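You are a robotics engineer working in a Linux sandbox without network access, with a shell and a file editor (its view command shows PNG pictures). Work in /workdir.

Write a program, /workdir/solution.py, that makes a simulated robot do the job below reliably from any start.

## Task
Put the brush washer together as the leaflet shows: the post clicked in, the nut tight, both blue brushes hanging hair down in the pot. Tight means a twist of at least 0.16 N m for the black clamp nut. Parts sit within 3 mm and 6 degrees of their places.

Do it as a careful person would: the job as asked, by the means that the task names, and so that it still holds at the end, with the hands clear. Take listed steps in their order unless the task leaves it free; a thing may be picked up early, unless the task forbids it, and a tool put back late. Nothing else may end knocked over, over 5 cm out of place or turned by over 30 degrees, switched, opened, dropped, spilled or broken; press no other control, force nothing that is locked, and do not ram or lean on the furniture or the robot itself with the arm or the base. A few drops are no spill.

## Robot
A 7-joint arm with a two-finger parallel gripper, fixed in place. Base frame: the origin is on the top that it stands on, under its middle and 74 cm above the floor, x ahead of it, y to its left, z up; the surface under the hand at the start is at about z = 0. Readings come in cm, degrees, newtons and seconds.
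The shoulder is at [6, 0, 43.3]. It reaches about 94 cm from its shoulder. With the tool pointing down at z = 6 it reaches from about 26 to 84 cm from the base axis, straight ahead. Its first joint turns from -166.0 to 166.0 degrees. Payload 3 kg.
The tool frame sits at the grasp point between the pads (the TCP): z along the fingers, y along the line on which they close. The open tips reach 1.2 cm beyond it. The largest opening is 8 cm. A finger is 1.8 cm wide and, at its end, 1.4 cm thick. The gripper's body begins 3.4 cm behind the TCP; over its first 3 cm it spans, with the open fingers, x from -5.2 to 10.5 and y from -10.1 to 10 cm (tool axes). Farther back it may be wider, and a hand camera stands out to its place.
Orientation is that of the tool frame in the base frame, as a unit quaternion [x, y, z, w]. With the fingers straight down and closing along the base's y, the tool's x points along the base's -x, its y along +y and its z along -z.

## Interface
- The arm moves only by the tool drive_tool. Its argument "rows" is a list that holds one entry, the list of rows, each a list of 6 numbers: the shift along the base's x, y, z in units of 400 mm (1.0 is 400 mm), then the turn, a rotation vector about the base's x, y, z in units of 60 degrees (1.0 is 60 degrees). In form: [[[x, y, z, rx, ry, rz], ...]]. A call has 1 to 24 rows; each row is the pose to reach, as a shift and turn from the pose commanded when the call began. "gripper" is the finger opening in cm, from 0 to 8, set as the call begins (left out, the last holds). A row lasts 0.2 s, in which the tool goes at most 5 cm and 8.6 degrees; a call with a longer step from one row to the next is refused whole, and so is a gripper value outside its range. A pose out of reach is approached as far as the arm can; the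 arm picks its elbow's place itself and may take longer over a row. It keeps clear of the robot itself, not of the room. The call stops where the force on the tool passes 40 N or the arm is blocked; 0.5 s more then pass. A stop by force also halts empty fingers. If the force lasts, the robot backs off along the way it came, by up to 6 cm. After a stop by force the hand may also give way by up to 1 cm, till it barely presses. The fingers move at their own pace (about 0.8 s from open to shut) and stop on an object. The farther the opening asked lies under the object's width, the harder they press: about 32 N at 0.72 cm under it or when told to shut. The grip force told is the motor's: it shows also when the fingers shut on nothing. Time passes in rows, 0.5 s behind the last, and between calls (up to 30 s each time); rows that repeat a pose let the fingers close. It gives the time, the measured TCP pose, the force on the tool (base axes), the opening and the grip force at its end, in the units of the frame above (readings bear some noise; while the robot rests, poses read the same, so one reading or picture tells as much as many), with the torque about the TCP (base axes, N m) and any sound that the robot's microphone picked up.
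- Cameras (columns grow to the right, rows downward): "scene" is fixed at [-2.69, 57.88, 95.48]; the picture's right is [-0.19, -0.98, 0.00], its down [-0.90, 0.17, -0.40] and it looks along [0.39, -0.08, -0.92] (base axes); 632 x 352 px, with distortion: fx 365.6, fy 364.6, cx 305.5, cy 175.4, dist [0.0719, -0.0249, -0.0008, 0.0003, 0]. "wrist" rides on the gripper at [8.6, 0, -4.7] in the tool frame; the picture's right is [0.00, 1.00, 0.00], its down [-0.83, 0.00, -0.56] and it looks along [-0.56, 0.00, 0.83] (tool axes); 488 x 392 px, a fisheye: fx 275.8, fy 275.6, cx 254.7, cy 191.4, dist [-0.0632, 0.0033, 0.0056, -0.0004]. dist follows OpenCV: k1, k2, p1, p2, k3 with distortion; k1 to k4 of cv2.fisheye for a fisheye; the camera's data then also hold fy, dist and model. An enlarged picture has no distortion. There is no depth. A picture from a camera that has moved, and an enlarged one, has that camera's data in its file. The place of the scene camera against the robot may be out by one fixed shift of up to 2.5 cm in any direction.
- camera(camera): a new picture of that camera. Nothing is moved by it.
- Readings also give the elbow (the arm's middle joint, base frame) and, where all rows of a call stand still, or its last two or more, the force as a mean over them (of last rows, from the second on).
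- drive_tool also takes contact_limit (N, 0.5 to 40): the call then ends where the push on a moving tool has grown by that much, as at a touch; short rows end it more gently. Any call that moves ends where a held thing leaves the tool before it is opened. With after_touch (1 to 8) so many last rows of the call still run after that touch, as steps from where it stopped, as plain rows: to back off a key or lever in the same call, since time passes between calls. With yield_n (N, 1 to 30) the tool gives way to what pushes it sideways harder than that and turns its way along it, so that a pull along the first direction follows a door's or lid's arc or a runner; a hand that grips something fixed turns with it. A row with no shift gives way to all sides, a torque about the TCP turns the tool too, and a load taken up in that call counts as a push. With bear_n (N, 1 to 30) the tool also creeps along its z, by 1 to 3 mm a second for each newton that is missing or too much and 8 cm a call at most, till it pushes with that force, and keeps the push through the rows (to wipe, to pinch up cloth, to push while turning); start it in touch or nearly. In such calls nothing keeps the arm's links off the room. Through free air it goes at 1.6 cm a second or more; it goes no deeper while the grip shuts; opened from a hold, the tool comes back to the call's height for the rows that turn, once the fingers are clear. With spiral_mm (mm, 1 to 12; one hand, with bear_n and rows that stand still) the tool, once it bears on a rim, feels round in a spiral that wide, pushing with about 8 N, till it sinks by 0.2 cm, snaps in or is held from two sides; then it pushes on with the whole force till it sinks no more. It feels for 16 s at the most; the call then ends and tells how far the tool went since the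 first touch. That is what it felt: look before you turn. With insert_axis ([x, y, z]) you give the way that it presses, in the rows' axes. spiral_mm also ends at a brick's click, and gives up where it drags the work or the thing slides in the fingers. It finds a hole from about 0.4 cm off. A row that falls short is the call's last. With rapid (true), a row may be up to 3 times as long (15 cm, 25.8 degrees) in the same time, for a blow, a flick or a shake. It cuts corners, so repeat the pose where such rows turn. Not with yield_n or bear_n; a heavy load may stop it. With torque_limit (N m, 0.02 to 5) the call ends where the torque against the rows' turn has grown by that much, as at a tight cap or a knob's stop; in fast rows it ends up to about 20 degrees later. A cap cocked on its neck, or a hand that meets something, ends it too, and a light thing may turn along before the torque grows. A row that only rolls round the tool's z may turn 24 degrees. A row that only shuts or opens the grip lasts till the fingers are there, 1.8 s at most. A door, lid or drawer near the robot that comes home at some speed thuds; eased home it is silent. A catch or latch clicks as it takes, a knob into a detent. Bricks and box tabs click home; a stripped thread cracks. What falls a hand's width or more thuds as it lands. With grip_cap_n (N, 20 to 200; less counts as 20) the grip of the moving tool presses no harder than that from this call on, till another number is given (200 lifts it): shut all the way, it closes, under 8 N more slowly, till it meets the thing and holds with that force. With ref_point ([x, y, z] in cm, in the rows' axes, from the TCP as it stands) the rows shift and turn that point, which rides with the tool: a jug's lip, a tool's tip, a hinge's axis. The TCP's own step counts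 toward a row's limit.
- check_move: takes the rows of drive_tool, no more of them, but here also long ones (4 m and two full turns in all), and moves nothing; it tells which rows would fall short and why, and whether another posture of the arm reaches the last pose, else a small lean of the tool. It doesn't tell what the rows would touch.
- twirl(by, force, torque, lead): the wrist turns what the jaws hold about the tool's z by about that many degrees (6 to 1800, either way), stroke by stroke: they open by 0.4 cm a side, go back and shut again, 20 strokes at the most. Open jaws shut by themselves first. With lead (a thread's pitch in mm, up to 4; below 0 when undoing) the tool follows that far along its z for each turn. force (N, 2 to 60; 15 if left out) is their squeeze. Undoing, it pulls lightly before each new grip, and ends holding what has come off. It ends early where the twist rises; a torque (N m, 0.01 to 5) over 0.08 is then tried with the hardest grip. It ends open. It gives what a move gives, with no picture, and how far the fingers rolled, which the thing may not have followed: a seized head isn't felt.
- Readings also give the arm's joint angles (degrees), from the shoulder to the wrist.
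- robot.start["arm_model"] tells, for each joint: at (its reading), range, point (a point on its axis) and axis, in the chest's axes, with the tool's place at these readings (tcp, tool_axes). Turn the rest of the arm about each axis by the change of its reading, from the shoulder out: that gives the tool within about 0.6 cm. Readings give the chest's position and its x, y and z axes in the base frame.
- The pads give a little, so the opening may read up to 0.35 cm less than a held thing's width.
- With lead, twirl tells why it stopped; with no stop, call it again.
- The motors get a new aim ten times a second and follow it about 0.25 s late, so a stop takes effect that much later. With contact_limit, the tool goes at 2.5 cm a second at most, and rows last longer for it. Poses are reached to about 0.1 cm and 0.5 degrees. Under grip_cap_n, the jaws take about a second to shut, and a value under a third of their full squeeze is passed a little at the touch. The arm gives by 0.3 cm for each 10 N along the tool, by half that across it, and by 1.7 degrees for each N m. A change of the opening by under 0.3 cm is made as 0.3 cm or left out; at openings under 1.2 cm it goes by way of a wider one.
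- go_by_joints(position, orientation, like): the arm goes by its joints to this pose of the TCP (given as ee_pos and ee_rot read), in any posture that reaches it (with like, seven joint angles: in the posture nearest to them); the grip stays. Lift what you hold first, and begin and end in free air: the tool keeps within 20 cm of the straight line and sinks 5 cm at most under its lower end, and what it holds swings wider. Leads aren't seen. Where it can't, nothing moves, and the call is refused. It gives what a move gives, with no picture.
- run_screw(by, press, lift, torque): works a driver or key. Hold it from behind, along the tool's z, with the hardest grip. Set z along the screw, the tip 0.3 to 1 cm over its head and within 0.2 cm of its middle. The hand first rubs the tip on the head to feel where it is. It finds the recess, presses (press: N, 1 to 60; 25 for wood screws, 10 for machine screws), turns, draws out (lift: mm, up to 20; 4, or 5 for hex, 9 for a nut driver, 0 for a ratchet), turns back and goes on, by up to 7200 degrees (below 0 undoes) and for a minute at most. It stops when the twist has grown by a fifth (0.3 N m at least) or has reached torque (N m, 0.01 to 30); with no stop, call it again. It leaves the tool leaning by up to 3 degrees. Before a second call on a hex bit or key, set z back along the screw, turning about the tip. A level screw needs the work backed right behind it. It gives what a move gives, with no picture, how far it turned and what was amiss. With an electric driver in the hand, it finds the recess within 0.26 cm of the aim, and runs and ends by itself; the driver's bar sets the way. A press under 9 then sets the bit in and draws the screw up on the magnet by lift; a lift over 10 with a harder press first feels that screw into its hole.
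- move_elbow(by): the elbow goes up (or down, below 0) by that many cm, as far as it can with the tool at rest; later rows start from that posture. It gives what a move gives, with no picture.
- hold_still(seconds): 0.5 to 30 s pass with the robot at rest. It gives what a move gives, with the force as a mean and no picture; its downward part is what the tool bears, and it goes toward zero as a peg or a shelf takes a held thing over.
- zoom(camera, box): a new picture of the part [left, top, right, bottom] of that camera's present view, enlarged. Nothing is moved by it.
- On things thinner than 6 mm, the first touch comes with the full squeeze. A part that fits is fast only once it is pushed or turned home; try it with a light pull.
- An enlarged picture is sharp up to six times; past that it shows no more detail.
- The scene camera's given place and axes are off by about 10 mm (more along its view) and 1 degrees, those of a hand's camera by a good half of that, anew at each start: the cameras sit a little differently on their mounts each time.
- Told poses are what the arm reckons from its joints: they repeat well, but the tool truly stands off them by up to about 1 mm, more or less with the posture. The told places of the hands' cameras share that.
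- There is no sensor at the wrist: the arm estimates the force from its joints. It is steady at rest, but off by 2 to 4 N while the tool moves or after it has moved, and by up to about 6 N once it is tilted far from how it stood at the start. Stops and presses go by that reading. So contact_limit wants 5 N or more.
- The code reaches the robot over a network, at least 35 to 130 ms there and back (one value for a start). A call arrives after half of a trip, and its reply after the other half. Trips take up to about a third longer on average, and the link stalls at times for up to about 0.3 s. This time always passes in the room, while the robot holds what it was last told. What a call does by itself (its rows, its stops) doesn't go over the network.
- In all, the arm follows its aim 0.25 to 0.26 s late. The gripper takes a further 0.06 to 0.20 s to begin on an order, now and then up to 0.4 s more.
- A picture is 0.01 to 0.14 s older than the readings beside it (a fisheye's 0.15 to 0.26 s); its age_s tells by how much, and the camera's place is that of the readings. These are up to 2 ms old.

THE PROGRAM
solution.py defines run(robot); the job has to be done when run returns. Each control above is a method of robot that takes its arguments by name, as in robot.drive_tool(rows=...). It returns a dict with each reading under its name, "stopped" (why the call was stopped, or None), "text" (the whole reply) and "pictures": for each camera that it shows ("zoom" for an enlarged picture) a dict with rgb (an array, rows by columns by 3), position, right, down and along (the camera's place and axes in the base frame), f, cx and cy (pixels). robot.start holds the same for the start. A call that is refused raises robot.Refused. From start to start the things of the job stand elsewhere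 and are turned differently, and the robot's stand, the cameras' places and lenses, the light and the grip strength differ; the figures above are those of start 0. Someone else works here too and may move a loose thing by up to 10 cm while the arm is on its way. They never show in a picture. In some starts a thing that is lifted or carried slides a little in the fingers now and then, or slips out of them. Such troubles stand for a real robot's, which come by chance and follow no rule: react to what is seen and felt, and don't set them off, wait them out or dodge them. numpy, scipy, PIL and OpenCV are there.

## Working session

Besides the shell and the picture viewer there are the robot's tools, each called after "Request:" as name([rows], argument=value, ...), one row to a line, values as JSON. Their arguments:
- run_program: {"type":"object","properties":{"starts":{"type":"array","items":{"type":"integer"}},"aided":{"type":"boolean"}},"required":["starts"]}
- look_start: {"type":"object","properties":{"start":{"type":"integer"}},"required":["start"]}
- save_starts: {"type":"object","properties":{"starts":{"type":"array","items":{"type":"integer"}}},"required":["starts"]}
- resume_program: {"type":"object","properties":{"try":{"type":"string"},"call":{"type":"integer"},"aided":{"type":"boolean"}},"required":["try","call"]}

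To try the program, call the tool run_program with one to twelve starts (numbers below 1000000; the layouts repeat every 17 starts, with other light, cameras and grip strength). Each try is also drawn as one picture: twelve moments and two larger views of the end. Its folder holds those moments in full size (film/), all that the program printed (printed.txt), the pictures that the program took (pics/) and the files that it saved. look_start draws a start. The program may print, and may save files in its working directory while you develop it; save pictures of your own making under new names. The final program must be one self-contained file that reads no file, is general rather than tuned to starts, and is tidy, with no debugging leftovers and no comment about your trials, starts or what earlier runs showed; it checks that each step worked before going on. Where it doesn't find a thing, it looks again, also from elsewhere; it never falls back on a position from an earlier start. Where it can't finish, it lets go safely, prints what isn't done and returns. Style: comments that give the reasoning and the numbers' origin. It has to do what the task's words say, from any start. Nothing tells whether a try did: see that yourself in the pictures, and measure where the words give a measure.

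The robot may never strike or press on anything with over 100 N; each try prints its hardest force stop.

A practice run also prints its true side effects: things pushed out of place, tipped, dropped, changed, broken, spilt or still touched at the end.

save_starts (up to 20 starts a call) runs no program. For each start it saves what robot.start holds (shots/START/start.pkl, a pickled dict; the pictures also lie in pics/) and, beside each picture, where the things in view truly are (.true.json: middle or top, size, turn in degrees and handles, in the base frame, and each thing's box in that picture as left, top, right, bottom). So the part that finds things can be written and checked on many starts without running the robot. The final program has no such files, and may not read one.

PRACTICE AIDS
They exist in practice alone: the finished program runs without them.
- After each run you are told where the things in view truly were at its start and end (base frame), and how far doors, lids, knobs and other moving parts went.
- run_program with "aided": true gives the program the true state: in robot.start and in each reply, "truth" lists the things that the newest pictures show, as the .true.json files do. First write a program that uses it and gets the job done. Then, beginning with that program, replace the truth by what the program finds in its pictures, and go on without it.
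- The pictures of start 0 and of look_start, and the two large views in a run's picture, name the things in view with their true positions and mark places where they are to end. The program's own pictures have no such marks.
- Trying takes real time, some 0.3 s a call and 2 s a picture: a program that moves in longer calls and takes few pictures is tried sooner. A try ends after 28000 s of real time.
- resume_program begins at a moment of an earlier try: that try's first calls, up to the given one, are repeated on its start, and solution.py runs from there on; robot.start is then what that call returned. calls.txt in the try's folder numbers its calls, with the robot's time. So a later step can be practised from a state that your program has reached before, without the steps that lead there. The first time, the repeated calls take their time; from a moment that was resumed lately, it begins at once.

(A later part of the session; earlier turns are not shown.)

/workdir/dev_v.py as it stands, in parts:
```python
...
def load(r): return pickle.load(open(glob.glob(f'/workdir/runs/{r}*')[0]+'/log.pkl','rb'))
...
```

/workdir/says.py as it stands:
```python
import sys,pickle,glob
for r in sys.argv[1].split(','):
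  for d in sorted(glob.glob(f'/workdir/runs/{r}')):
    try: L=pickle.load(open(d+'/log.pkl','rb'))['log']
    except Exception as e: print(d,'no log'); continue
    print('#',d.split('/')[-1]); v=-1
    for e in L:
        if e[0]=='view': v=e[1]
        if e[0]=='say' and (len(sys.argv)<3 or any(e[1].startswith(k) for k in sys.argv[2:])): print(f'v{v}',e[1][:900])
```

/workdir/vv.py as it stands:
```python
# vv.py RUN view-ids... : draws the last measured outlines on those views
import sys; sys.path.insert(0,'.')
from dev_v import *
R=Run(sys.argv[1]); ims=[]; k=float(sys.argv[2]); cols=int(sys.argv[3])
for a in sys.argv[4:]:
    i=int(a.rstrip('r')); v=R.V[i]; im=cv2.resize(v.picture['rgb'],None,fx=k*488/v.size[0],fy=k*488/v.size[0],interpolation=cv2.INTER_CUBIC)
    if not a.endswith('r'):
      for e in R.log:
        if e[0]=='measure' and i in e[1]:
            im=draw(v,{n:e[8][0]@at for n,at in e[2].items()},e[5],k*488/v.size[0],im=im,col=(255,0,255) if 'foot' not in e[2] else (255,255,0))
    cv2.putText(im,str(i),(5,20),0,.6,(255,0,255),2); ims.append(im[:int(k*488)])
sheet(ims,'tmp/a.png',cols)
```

```bash
cd /workdir && python ev.py '015_start1' | cut -c1-190
```

```text
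# 015_start1 table -0.04
31 v7 == pot 31 
31 v7 plan pot [np.float64(1.0)] [[-3.57 2.06 5.0 0.01 -0.02 0.0]] 
36 v9 sight pot 0.45 0.61 [-0.04 0.05 0.09 -0.02 -0.09 -0.01] 
41 v11 near pot 0.64 0.65 [-0.04 -0.0 0.06 -0.07 -0.03 0.02] 
43 v11 width pot 0.46 [-0.18 -1.34  3.09]  H(0.05 -0.26 -0.14) t0
46 v13 hold pot 0.43 0.46 [-0.02 0.02 0.01 -0.04 0.3 -0.0]   H(0.05 -0.26 -0.14) t0
50 v15 hold pot 0.38 0.46 [-0.06 -0.01 0.04 0.01 -0.1 -0.01] [-0.02 0.02 0.01 -0.04 0.3 -0.0]  H(0.12 -0.21 -0.09) t1
55 v17 hold pot 0.38 0.46 [-0.07 -0.0 0.06 0.24 -0.15 -0.01] [-0.02 0.02 0.01 -0.04 0.3 -0.0]  H(0.05 -0.26 -0.13) t1
56 v18 foot 0.7 [-0.03 0.1 0.0 -0.0 0.0 -0.23]  H(0.05 -0.26 -0.13) t1 F(0.08 0.09 -0.30)
61 v20 hold pot 0.41 0.46 [-0.0 -0.0 0.03 0.19 0.15 -0.0] [-0.02 0.02 0.01 -0.04 0.3 -0.0]  H(0.05 -0.27 -0.08) t1
63 v20 lower True 0.13 [0.11 -0.09 -0.13 0.15 -0.02 0.11] [-3.6  0.8  4. ]  H(0.11 -0.27 -0.10) t0 F(0.08 0.09 -0.30)
66 v22 hold pot 0.42 0.46 [-0.08 -0.0 0.03 -0.13 -0.53 -0.01] [-0.02 0.02 0.01 -0.04 0.3 -0.0]  H(0.10 -0.27 -0.10) t0
66 v22 miss pot [0.04 -0.15 0.14 -0.27 -0.24 -0.11]  H(0.10 -0.27 -0.10) t0
71 v24 foot 0.82 [-0.02 -0.02 0.0 0.0 0.0 0.34]  F(0.05 0.09 0.04)
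72 v25 confirm pot 0.63 [0.1 0.08 -0.08 0.1 -0.74 -0.41] 
72 v25 == sieve 72 
72 v25 plan sieve [np.float64(1.4)] [[0.0 0.0 6.3 83.33 -144.33 10.97]] 
77 v27 sight sieve 0.43 0.7 [-0.13 0.23 -0.03 0.04 0.15 0.27] 
82 v29 near sieve 0.62 0.71 [0.0 -0.01 0.08 0.06 -0.13 -0.05] 
84 v29 width sieve 1.37 [-1.18 -0.12  2.85]  H(-0.02 -0.05 -0.02) t0
87 v31 hold sieve 0.61 1.37 [0.13 0.05 -0.12 -0.15 -1.25 -0.04]   H(-0.02 -0.05 -0.02) t0
91 v33 hold sieve 0.67 1.37 [-0.06 0.02 0.03 -0.05 0.22 -0.01] [0.13 0.05 -0.12 -0.15 -1.25 -0.04]  H(0.00 -0.05 -0.05) t0
96 v35 hold sieve 0.66 1.37 [-0.12 0.03 0.07 -0.02 1.05 -0.0] [0.13 0.05 -0.12 -0.15 -1.25 -0.04]  H(-0.05 -0.04 0.01) t0
97 v36 foot 0.75 [-0.05 -0.06 0.0 0.0 0.0 -0.01]  H(-0.05 -0.04 0.01) t0 F(-0.02 0.08 0.03)
102 v38 hold sieve 0.8 1.37 [-0.02 0.04 -0.0 -0.21 0.33 -0.06] [0.13 0.05 -0.12 -0.15 -1.25 -0.04]  H(-0.07 -0.04 0.01) t0
105 v38 lower True 0.08 [-0.04 0.01 -0.09 0.33 -0.02 0.05] [-2.9  3.   1. ]  H(-0.03 -0.10 -0.04) t0 F(-0.02 0.08 0.03)
108 v40 hold sieve 0.42 1.37 [-0.15 -0.01 0.1 -0.04 1.15 -0.01] [0.13 0.05 -0.12 -0.15 -1.25 -0.04]  H(-0.02 -0.11 -0.04) t0
108 v40 miss sieve [0.05 0.03 0.08 -0.15 -0.3 0.04]  H(-0.02 -0.11 -0.04) t0
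113 v42 foot 0.9 [-0.01 -0.01 0.0 0.0 0.0 0.04]  F(-0.04 0.09 0.07)
114 v43 confirm sieve 0.84 [-0.02 0.08 0.23 0.28 -0.38 -0.41] 
114 v43 == post 114 
114 v43 plan post [np.float64(4.5)] [[-0.0 0.0 9.25 0.02 0.02 -0.02]] 
119 v45 sight post 0.4 0.89 [0.05 -0.06 0.06 0.05 0.2 -0.21] 
124 v47 near post 0.89 0.89 [0.0 0.01 0.03 0.06 0.05 -0.05] 
126 v47 width post 1.6 [-1.08 -0.12  3.38]  H(-0.08 -0.04 0.07) t0
129 v49 hold post 0.65 1.6 [-0.08 0.1 0.02 -0.05 -0.05 0.1]   H(-0.08 -0.04 0.07) t0
133 v51 hold post 0.69 1.6 [-0.04 -0.0 0.01 0.03 -0.08 -0.0] [-0.08 0.1 0.02 -0.05 -0.05 0.1]  H(0.00 -0.07 0.05) t0
138 v53 hold post 0.68 1.6 [0.05 -0.0 -0.06 -0.11 -0.21 0.02] [-0.08 0.1 0.02 -0.05 -0.05 0.1]  H(-0.10 -0.08 0.05) t0
139 v54 foot 0.85 [0.07 0.02 0.0 -0.0 -0.0 -0.12]  H(-0.10 -0.08 0.05) t0 F(0.03 0.05 -0.05)
144 v56 hold post 0.7 1.6 [0.07 0.0 -0.07 -0.07 -0.48 0.01] [-0.08 0.1 0.02 -0.05 -0.05 0.1]  H(-0.13 -0.05 0.05) t0
146 v56 lower True 0.14 [0.0 0.0 -0.14 0.23 -0.27 0.39] [-1.1  1.3  3.3]  H(-0.13 -0.02 0.11) t0 F(0.03 0.05 -0.05)
149 v58 hold post 0.62 1.6 [0.05 0.0 -0.04 -0.05 -0.17 -0.0] [-0.08 0.1 0.02 -0.05 -0.05 0.1]  H(-0.06 -0.10 0.11) t0
149 v58 miss post [-0.03 -0.04 0.14 -0.27 0.23 -0.39]  H(-0.06 -0.10 0.11) t0
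155 v58 press         snap [-2.16 -7.97 24.4 ] 1.1999999999999997  H(-0.21 -0.04 0.08) t0
161 v60 foot 0.8 [0.02 -0.01 0.0 -0.0 -0.0 -0.09]  F(0.03 0.03 -0.13)
162 v61 confirm post 0.86 [0.03 -0.06 -0.01 0.2 0.3 -1.06] 
162 v61 == hanger 162 
162 v61 plan hanger [np.float64(1.8)] [[7.95 -0.0 1.49 0.04 0.0 -0.01]] 
167 v63 sight hanger 0.64 0.96 [0.01 -0.03 0.04 0.03 -0.06 -0.22] 
172 v65 near hanger 0.81 0.85 [0.03 -0.04 0.05 -0.21 0.04 0.25] 
174 v65 width hanger 6.35 [-0.69  1.4   3.26]  H(-0.04 -0.07 -0.05) t0
177 v67 hold hanger 0.87 6.35 [-0.16 0.06 0.06 -0.2 -0.1 0.06]   H(-0.04 -0.06 -0.05) t0
181 v69 hold hanger 0.88 6.35 [0.01 0.0 -0.01 -0.01 0.03 0.03] [-0.16 0.06 0.06 -0.2 -0.1 0.06]  H(-0.05 -0.02 -0.08) t0
187 v71 hold hanger 0.9 6.35 [0.02 0.01 -0.01 0.01 -0.02 -0.04] [-0.16 0.06 0.06 -0.2 -0.1 0.06]  H(0.01 0.01 -0.15) t0
188 v72 foot 0.83 [-0.01 -0.09 0.0 -0.0 0.0 -0.19]  H(0.01 0.01 -0.15) t0 F(-0.04 -0.02 -0.32)
193 v74 hold hanger 0.88 6.35 [0.03 0.02 -0.02 0.02 0.03 -0.01] [-0.16 0.06 0.06 -0.2 -0.1 0.06]  H(0.02 -0.00 -0.14) t0
195 v74 lower False 0.01 [0.02 -0.0 -0.01 0.04 -0.44 -0.32] [-1.2  0.   6.4]  H(0.05 0.07 -0.01) t1 F(-0.04 -0.02 -0.32)
198 v76 hold hanger 0.9 6.35 [0.02 0.01 -0.02 -0.04 -0.56 -0.03] [-0.16 0.06 0.06 -0.2 -0.1 0.06]  H(-0.02 0.00 0.02) t1
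198 v76 miss hanger [0.01 -0.04 0.06 0.09 0.44 0.31]  H(-0.02 0.00 0.02) t1
203 v78 foot 0.74 [-0.04 0.05 0.0 -0.0 -0.0 -0.06]  F(-0.03 0.03 -0.38)
204 v79 confirm hanger 0.92 [-0.06 -0.07 0.09 0.37 -0.93 -0.17] 
204 v79 == nut 204 
204 v79 plan nut [np.float64(0.8)] [[0.0 0.0 1.55 0.04 -0.01 0.0]] 
210 v81 sight nut 0.42 0.73 [-0.16 -0.09 0.02 0.0 0.0 -0.0] 
215 v83 near nut 0.71 0.67 [0.06 -0.05 0.13 -0.0 0.01 0.01] 
217 v83 width nut 2.7 [-0.19  1.73  1.46]  H(0.06 0.02 -0.07) t0
220 v85 hold nut 0.61 2.7 [0.08 0.05 -0.08 -0.11 1.82 0.0]   H(0.07 0.02 -0.07) t0
224 v87 hold nut 0.59 2.7 [0.02 0.01 -0.01 0.03 0.22 -0.0] [0.08 0.05 -0.08 -0.11 1.82 0.0]  H(0.19 0.04 -0.18) t0
229 v89 hold nut 0.59 2.7 [-0.01 0.01 0.0 0.06 0.09 -0.0] [0.08 0.05 -0.08 -0.11 1.82 0.0]  H(0.08 0.02 -0.11) t0
230 v90 foot 0.82 [0.02 -0.07 0.0 0.0 0.0 -0.01]  H(0.08 0.02 -0.11) t0 F(-0.06 -0.03 -0.39)
235 v92 hold nut 0.61 2.7 [0.02 0.0 -0.02 0.12 0.19 -0.0] [0.08 0.05 -0.08 -0.11 1.82 0.0]  H(0.12 0.05 -0.12) t0
237 v92 lower True 0.79 [0.04 0.01 -0.79 -0.06 0.35 -0.01] [1.2 0.5 3.9]  H(0.06 -0.01 -0.10) t0 F(0.04 -0.03 -0.39)
240 v94 hold nut 0.63 2.7 [-0.02 0.0 0.01 0.09 0.07 -0.0] [0.08 0.05 -0.08 -0.11 1.82 0.0] 
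240 v94 miss nut [0.04 -0.03 0.79 -0.23 -0.27 0.01] 
241 v94 twirl 1110.0 None     [0.01 0.02 0.09 -0.25 -0.59 -149.48] 
242 v94 twirl 2010.0 None      [-0.04 -0.06 0.3 0.37 -0.68 -149.22] 
243 v94 twirl 2194.0 the twist at the wrist rose to the torque asked for       [-0.07 -0.01 0.36 -0.21 0.15 42.62] 
248 v96 foot 0.89 [-0.01 -0.02 0.0 0.0 0.0 0.47]  F(0.02 -0.03 0.08)
249 v97 confirm nut 0.82 [-0.04 -0.01 0.15 0.41 -0.25 -0.03] 
249 v97 == brush 1 249 
249 v97 plan brush 1 [np.float64(2.6)] [[0.0 0.15 1.6 69.28 -69.28 69.28]] 
255 v99 sight brush 1 0.48 0.87 [-0.16 -0.0 -0.28 0.01 -0.18 0.0] 
260 v101 near brush 1 0.72 0.84 [-0.03 0.04 -0.01 0.03 -0.02 0.0] 
262 v101 width brush 1 1.25 [-0.84 -0.65  2.51]  H(-0.11 -0.05 0.01) t90
265 v103 hold brush 1 0.67 1.25 [0.06 0.08 -0.09 -0.03 0.5 -0.22]   H(-0.11 -0.05 0.01) t90
269 v105 hold brush 1 0.68 1.25 [-0.12 0.02 0.07 -0.01 -0.25 0.17] [0.06 0.08 -0.09 -0.03 0.5 -0.22]  H(-0.10 -0.03 -0.06) t90
275 v107 hold brush 1 0.73 1.25 [-0.04 0.03 0.02 -0.0 -0.15 0.38] [0.06 0.08 -0.09 -0.03 0.5 -0.22]  H(-0.27 0.01 -0.15) t0
276 v108 foot 0.68 [0.09 0.17 -0.0 -0.0 -0.0 -0.56]  H(-0.27 0.01 -0.15) t0 F(0.20 0.01 -0.48)
281 v110 hold brush 1 0.75 1.25 [-0.07 0.03 0.04 -0.0 -0.07 0.38] [0.06 0.08 -0.09 -0.03 0.5 -0.22]  H(-0.21 0.03 -0.10) t0
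285 v110 lower False -0.17 [-0.17 -0.08 -0.04 0.37 -0.03 0.08] [-6.   0.8  4.6]  H(-0.21 0.05 -0.15) t0 F(0.20 0.01 -0.48)
288 v112 hold brush 1 0.68 1.25 [-0.03 0.03 0.01 -0.01 -0.83 0.41] [0.06 0.08 -0.09 -0.03 0.5 -0.22]  H(-0.21 0.06 -0.14) t0
288 v112 miss brush 1 [0.08 0.04 -0.17 -0.04 0.07 0.37]  H(-0.21 0.06 -0.14) t0
293 v114 foot 0.79 [0.14 -0.05 -0.0 0.0 0.0 0.22]  F(0.26 -0.13 -0.27)
294 v115 confirm brush 1 0.85 [-0.05 -0.18 -0.17 0.36 0.02 0.06] 
294 v115 == brush 2 294 
294 v115 plan brush 2 [np.float64(2.9)] [[0.0 0.15 1.6 69.28 -69.28 69.28]] 
301 v117 sight brush 2 0.46 0.85 [-0.32 -0.01 -0.28 0.01 -0.4 0.0] 
306 v119 near brush 2 0.87 0.86 [-0.0 0.08 0.02 -0.02 -0.01 -0.0] 
308 v119 width brush 2 1.25 [-1.74  1.68  1.26]  H(-0.07 0.02 -0.05) t90
311 v121 hold brush 2 0.63 1.25 [-0.02 0.07 -0.04 -0.02 0.93 -0.2]   H(-0.07 0.02 -0.05) t90
315 v123 hold brush 2 0.6 1.25 [-0.11 0.01 0.04 -0.0 -0.09 -0.01] [-0.02 0.07 -0.04 -0.02 0.93 -0.2]  H(-0.07 0.00 -0.13) t90
321 v125 hold brush 2 0.74 1.25 [-0.05 0.05 0.06 -0.01 -1.61 0.29] [-0.02 0.07 -0.04 -0.02 0.93 -0.2]  H(-0.20 -0.00 -0.18) t0
322 v126 foot 0.76 [-0.04 0.03 -0.0 0.0 0.0 0.74]  H(-0.20 -0.00 -0.18) t0 F(0.25 -0.08 0.47)
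327 v128 hold brush 2 0.81 1.25 [-0.02 0.05 0.04 -0.01 -0.37 0.33] [-0.02 0.07 -0.04 -0.02 0.93 -0.2]  H(-0.21 0.05 -0.18) t0
331 v128 lower False -0.15 [-0.15 -0.08 0.05 0.07 0.01 0.0] [-8.  -0.3  5.1]  H(-0.19 0.04 -0.16) t1 F(0.25 -0.08 0.47)
334 v130 hold brush 2 0.51 1.25 [0.23 0.01 -0.08 0.0 -1.0 0.41] [-0.02 0.07 -0.04 -0.02 0.93 -0.2]  H(-0.19 0.04 -0.15) t1
334 v130 miss brush 2 [0.07 -0.06 -0.15 0.03 -0.08 0.14]  H(-0.19 0.04 -0.15) t1
339 v132 foot 0.71 [0.06 -0.02 -0.0 -0.0 -0.0 -0.6]  F(0.28 -0.13 -0.13)
340 v133 confirm brush 2 0.86 [-0.04 -0.21 -0.18 0.29 -0.0 0.07] 
```

```bash
cd /workdir && python vv.py 015_start1 1.0 3 106r 109r 113r 70r 73r 77r && cp tmp/a.png tmp/b.png && python vv.py 015_start3 1.0 3 106r 108 112r 71r 74r 78r
```

```text
(no output)
```

View /workdir/tmp/b.png

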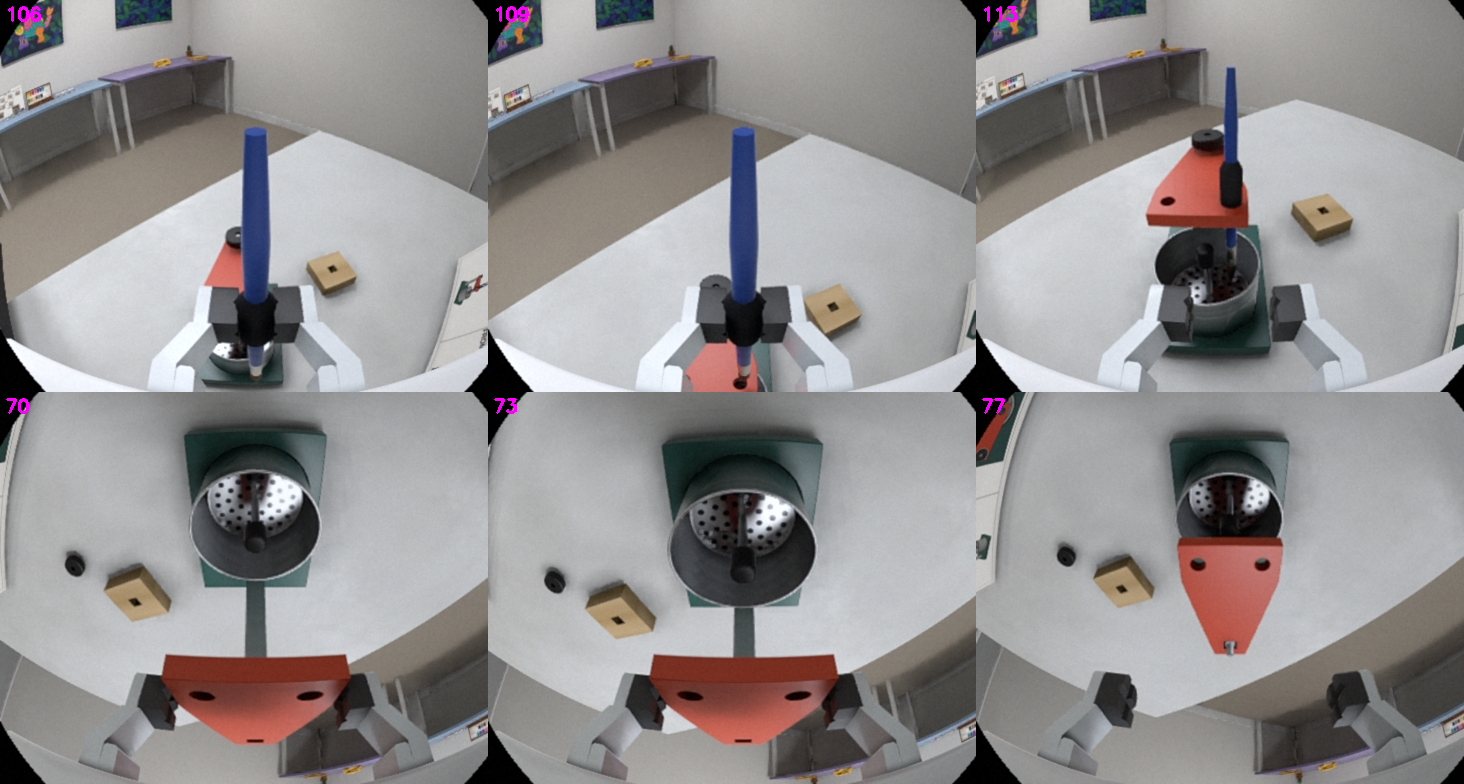

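View /workdir/tmp/a.png

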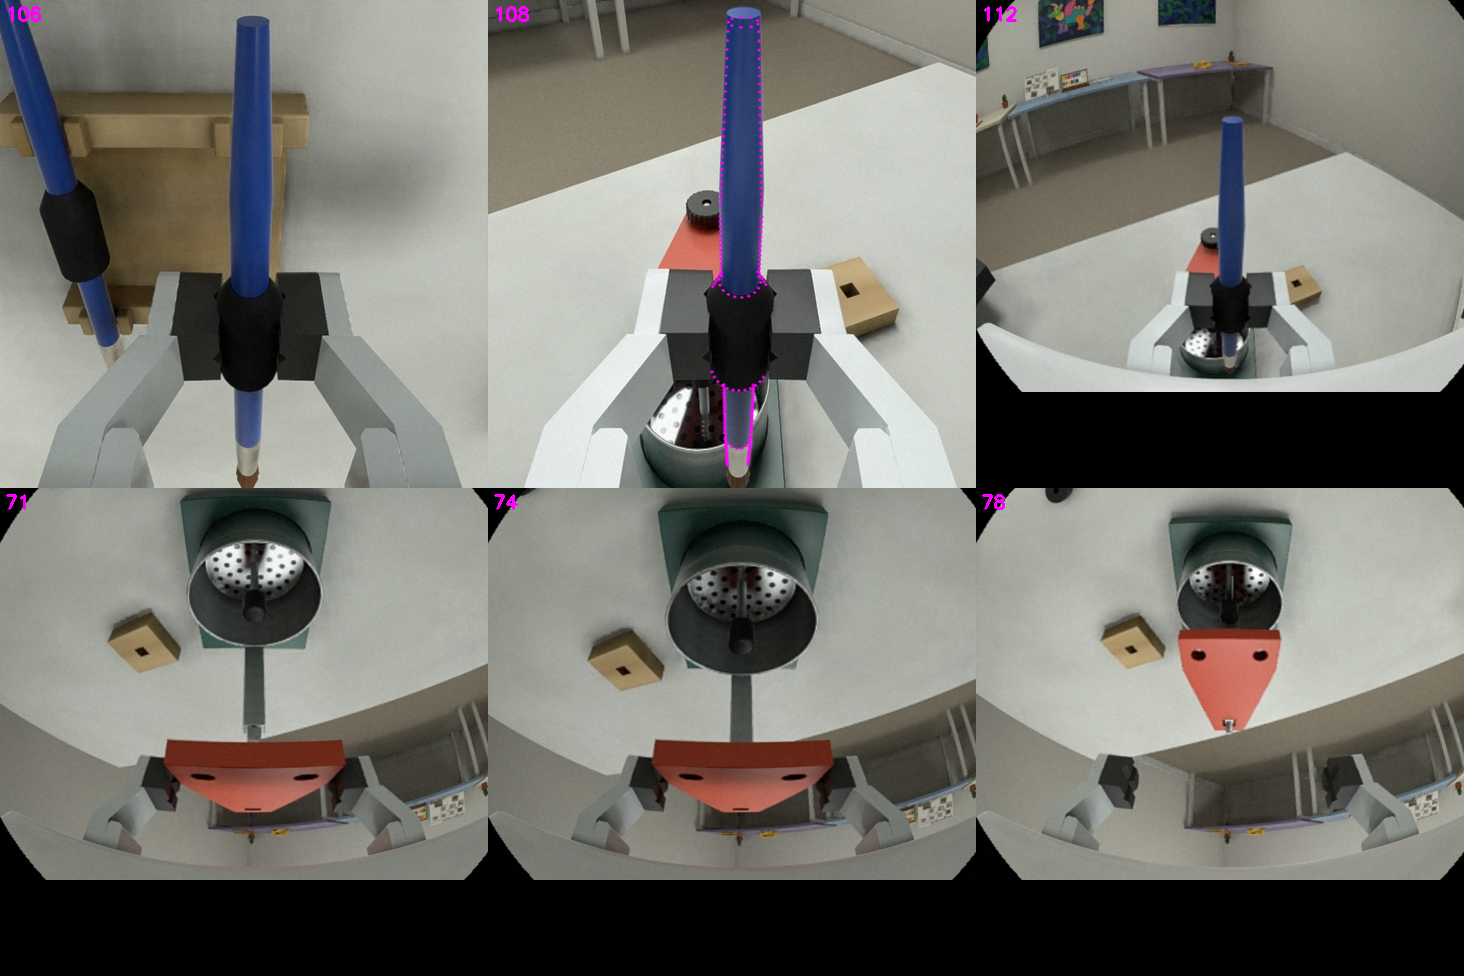

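```bash
cd /workdir && for r in 015_start1 015_start2 015_start3 015_start4 015_start6 015_start7; do python moved.py $r 2>&1 | grep -v "brush now" | cut -c1-170 | head -14; done; ls runs/008_start9; python says.py '00[78]_*' == setback | tail -40 | cut -c1-150
```

```text
# 015_start1
# 015_start2
  43 drive_tool steel rinsing pot (array([38.8, 45.2,  3. ]), 27.0, 42) -> [35.8 40.4  3. ] 27.0 0 tcp [36.73 41.74 10.03]
# 015_start3
  199 drive_tool slide hanger (-0.12 0.02 -0.21) tilt 4 down (0.34 -0.00 0.94) 6.35   z 13
  203 drive_tool slide hanger (0.22 0.02 0.26) tilt 5 down (0.34 -0.00 0.94) 7.99   z 13
# 015_start4
# 015_start6
  175 drive_tool red brush hanger (array([ 2.1, 33.9,  0.5]), 3.0, 174) -> [ 3.  42.7  0.5] -5.0 0 tcp [ 5.91 34.07  2.21]
  226 go_by_joints slide hanger (0.03 -0.00 0.27) tilt 5 down (-0.12 0.04 0.99) 6.35   z 38
  231 go_by_joints slide hanger (-0.13 -0.01 0.35) tilt 8 down (-0.26 0.00 0.97) 6.34   z 50
  240 go_by_joints slide hanger (-0.12 -0.10 0.37) tilt 4 down (-0.26 0.00 0.97) 6.34   z 50
  256 go_by_joints slide hanger (-0.11 -0.10 0.33) tilt 1 down (-0.26 0.00 0.97) 6.34   z 50
  263 go_by_joints slide hanger (-0.14 -0.08 0.39) tilt 4 down (-0.26 0.00 0.97) 6.34   z 50
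  269 go_by_joints slide hanger (-0.04 -0.04 0.25) tilt 8 down (-0.25 0.00 0.97) 6.34   z 50
  321 go_by_joints slide hanger (-0.13 0.06 0.36) tilt 9 down (-0.26 0.00 0.97) 6.34   z 50
  325 go_by_joints slide hanger (0.20 -0.03 -0.28) tilt 16 down (-0.07 0.01 1.00) 6.34   z 18
  347 go_by_joints slide hanger (-0.15 -0.00 0.31) tilt 11 down (-0.26 0.00 0.97) 6.32   z 50
# 015_start7
  56 go_by_joints slide pot (0.01 -0.01 0.49) tilt 5 down (0.08 0.05 1.00) 0.41   z 16
  90 go_by_joints slide pot (-0.08 0.04 0.50) tilt 15 down (-0.26 -0.00 0.97) 0.3   z 50
  102 go_by_joints slide pot (-0.09 -0.06 0.42) tilt 7 down (-0.13 0.03 0.99) 0.3   z 35
  161 drive_tool slide pot (-0.13 0.11 -0.23) tilt 2 down (0.01 0.00 1.00) 0.3   z 7
  189 go_by_joints slide pot (-0.04 0.06 0.29) tilt 14 down (-0.26 -0.01 0.97) 0.3   z 50
  194 go_by_joints slide pot (-0.37 -0.16 3.44) tilt 7 down (-0.13 0.03 0.99) 0.0   z 35
  195 go_by_joints slide pot (24.92 15.36 25.17) tilt 72 down (-0.13 0.03 0.99) 0.0 thud the held thing left the tool;  z 36
  196 drive_tool slide pot (10.43 6.07 9.97) tilt 172 down (-0.13 0.03 0.99) 0.0   z 42
  197 go_by_joints slide pot (-23.96 -10.33 4.11) tilt 172 down (-0.19 0.03 0.98) 0.0   z 47
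  198 go_by_joints slide pot (-17.96 -15.54 -0.04) tilt 172 down (-0.26 0.00 0.97) 0.0   z 50
  201 go_by_joints slide pot (3.38 14.57 0.91) tilt 172 down (-0.26 -0.00 0.97) 0.0   z 50
  202 go_by_joints slide pot (9.83 10.86 2.62) tilt 172 down (-0.26 0.00 0.97) 0.0   z 50
  205 go_by_joints slide pot (-9.93 -10.82 -2.64) tilt 172 down (-0.26 0.00 0.97) 0.0   z 50
calls.txt
film
film.png
log.pkl
pics
printed.txt
solution.py
/workdir/runs/007_start0 no log
/workdir/runs/007_start1 no log
/workdir/runs/007_start2 no log
/workdir/runs/007_start3 no log
/workdir/runs/007_start4 no log
/workdir/runs/007_start5 no log
/workdir/runs/007_start6 no log
/workdir/runs/007_start7 no log
/workdir/runs/007_start8 no log
# 008_start10
# 008_start11
# 008_start13
# 008_start14
# 008_start15
# 008_start16
# 008_start29
# 008_start9
```

```bash
cd /workdir && python - <<'E'
import pickle,glob
seen=set()
for d in sorted(glob.glob('runs/01[0-5]_*')):
    try: L=pickle.load(open(d+'/log.pkl','rb'))['log']
    except Exception as e: continue
    for e in L:
        if e[0]=='call' and 'spiral_mm' in e[3]:
            o=e[4]; print(d[5:],e[1],{k:v for k,v in o.items() if k not in('clock','ee_pos','ee_rot','wrist_force','moment','width','gripper_force','text','joint angles','elbow','chest position','chest axes')})
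            if len(seen)<2: print('   ',o['text'][:700]); seen.add(e[1])
E
python ev.py '015_start7' 30-100 | cut -c1-200 | head -30
```

```text
015_start2 92 {'stopped': None, 'mean force': [0.77, 0.79, 4.92], "joints allow a turn about the tool's z of": [120.0, -290.0], 'the tool went since the first touch': [0.02, -0.32, -0.04]}
    clock: 166.0
ee_pos: [18.98, 52.22, 6.08]
ee_rot: [-0.338, 0.941, -0.006, 0.006]
wrist_force: [2.8, -2.0, 8.4]
mean force: [0.77, 0.79, 4.92]
moment: [-0.18, 0.17, 0.08]
width: 0.44
gripper_force: 29.9
joint angles: [76.4, 41.2, -0.4, 123.5, -2.5, 15.6, 39.0]
elbow: [12.4, 26.19, 61.71]
joints allow a turn about the tool's z of: [120.0, -290.0]
the tool went since the first touch: [0.02, -0.32, -0.04]
chest position: [0.01, -0.02, 43.3]
chest axes: [[1.0, 0.0, 0.0001], [0.0, 1.0, 0.0002], [-0.0001, -0.0002, 1.0]]
015_start3 241 {'stopped': 'stopped in row 3: it sank and bears again, or is held from two sides; the commanded pose is now the measured one', 'mean force': [-2.03, 0.18, 8.03], "joints allow a turn about the tool's z of": [280.0, -120.0], 'the tool went since the first touch': [0.19, -0.05, -0.5], 'stopped in row 3': 'it sank and bears again, or is held from two sides; the commanded pose is now the measured one'}
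    clock: 270.9
ee_pos: [48.51, 35.75, 14.9]
ee_rot: [0.988, -0.155, -0.025, -0.006]
wrist_force: [-1.3, -1.1, 1.7]
mean force: [-2.03, 0.18, 8.03]
moment: [0.21, 0.03, 0.01]
width: 2.52
gripper_force: 44.0
joint angles: [39.1, 29.9, 0.8, 123.8, 4.8, 27.8, -126.7]
elbow: [23.71, 14.5, 66.61]
joints allow a turn about the tool's z of: [280.0, -120.0]
the tool went since the first touch: [0.19, -0.05, -0.5]
chest position: [-0.0, -0.02, 43.31]
chest axes: [[1.0, 0.0, 0.0], [0.0, 1.0, 0.0], [0.0, 0.0, 1.0]]
stopped in row 3: it sank and bears again, or is held from two sides; the commanded pose is now the measured one
015_start7 69 {'stopped': 'stopped in row 3: it sank and bears again, or is held from two sides; the commanded pose is now the measured one', 'mean force': [-1.33, 0.39, 6.27], "joints allow a turn about the tool's z of": [170.0, -210.0], 'the tool went since the first touch': [-0.14, 0.03, -0.01], 'stopped in row 3': 'it sank and bears again, or is held from two sides; the commanded pose is now the measured one'}
015_start7 115 {'stopped': None, 'mean force': [-0.33, -0.42, 7.04], "joints allow a turn about the tool's z of": [140.0, -240.0], 'the tool went since the first touch': [-0.51, 0.29, 0.02]}
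015_start7 161 {'stopped': None, 'mean force': [-1.06, -0.29, 6.9], "joints allow a turn about the tool's z of": [140.0, -240.0], 'the tool went since the first touch': [-0.38, -0.21, -0.02]}
# 015_start7 table -0.04
35 v8 == pot 35 
35 v8 plan pot [np.float64(1.7)] [[3.57 -2.06 5.0 0.01 -0.02 0.0]] 
41 v10 sight pot 0.44 0.51 [0.11 0.17 0.1 0.03 -0.04 0.23] 
46 v12 near pot 0.5 0.54 [0.01 -0.03 0.06 -0.18 0.03 -0.05] 
48 v12 width pot 0.44 [-0.29 -0.21  1.53]  H(0.03 0.25 -0.20) t0
51 v14 hold pot 0.31 0.44 [-0.08 -0.0 0.03 0.05 0.28 0.01]   H(0.03 0.26 -0.21) t0
55 v16 hold pot 0.29 0.41 [-0.0 0.0 0.01 -0.08 -0.18 0.0] [-0.08 -0.0 0.03 0.05 0.28 0.01]  H(-0.01 0.23 -0.19) t1
60 v18 hold pot 0.28 0.35 [0.07 -0.02 -0.0 -0.09 -0.19 -0.01] [-0.08 -0.0 0.03 0.05 0.28 0.01]  H(-0.06 0.26 -0.63) t1
61 v19 foot 0.85 [-0.11 0.04 0.0 0.0 0.0 -0.02]  H(-0.06 0.26 -0.63) t1 F(0.07 0.18 -0.13)
66 v21 hold pot 0.27 0.35 [0.04 -0.02 0.01 -0.01 -0.38 -0.0] [-0.08 -0.0 0.03 0.05 0.28 0.01]  H(-0.02 0.24 -0.68) t1
68 v21 lower True 0.73 [0.06 0.05 -0.73 -0.04 0.1 0.31] [ 1.   0.  -1.9]  H(-0.01 0.27 -0.59) t1 F(0.07 0.18 -0.13)
69 v21 spiral stopped in row 3: it sank and bears again, or is held from two sides; the commanded pose is now the measured one [0.14 0.08 -0.7 -0.29 -0.2  H(-0.00 0.23 -0.58) t1
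70 v21 lower True 0.68 [0.0 -0.02 -0.68 -0.15 -0.29 -0.11] [-2.3 -1.4  0.9]  H(-0.06 0.30 -0.67) t1 F(0.07 0.18 -0.13)
73 v23 hold pot 0.32 0.32 [0.09 -0.02 -0.02 0.19 0.12 -0.01] [-0.08 -0.0 0.03 0.05 0.28 0.01]  H(-0.02 0.24 -0.57) t1
73 v23 miss pot [-0.07 0.09 0.71 0.42 0.05 -1.87]  H(-0.02 0.24 -0.57) t1
74 v23 setback the pot stopped 0.7 cm above its seat 74  H(-0.07 0.28 -0.64) t1
```

```bash
cd /workdir && python vv.py 015_start7 1.0 3 14r 15r 16r 17r 19r 21r
```

```text
(no output)
```

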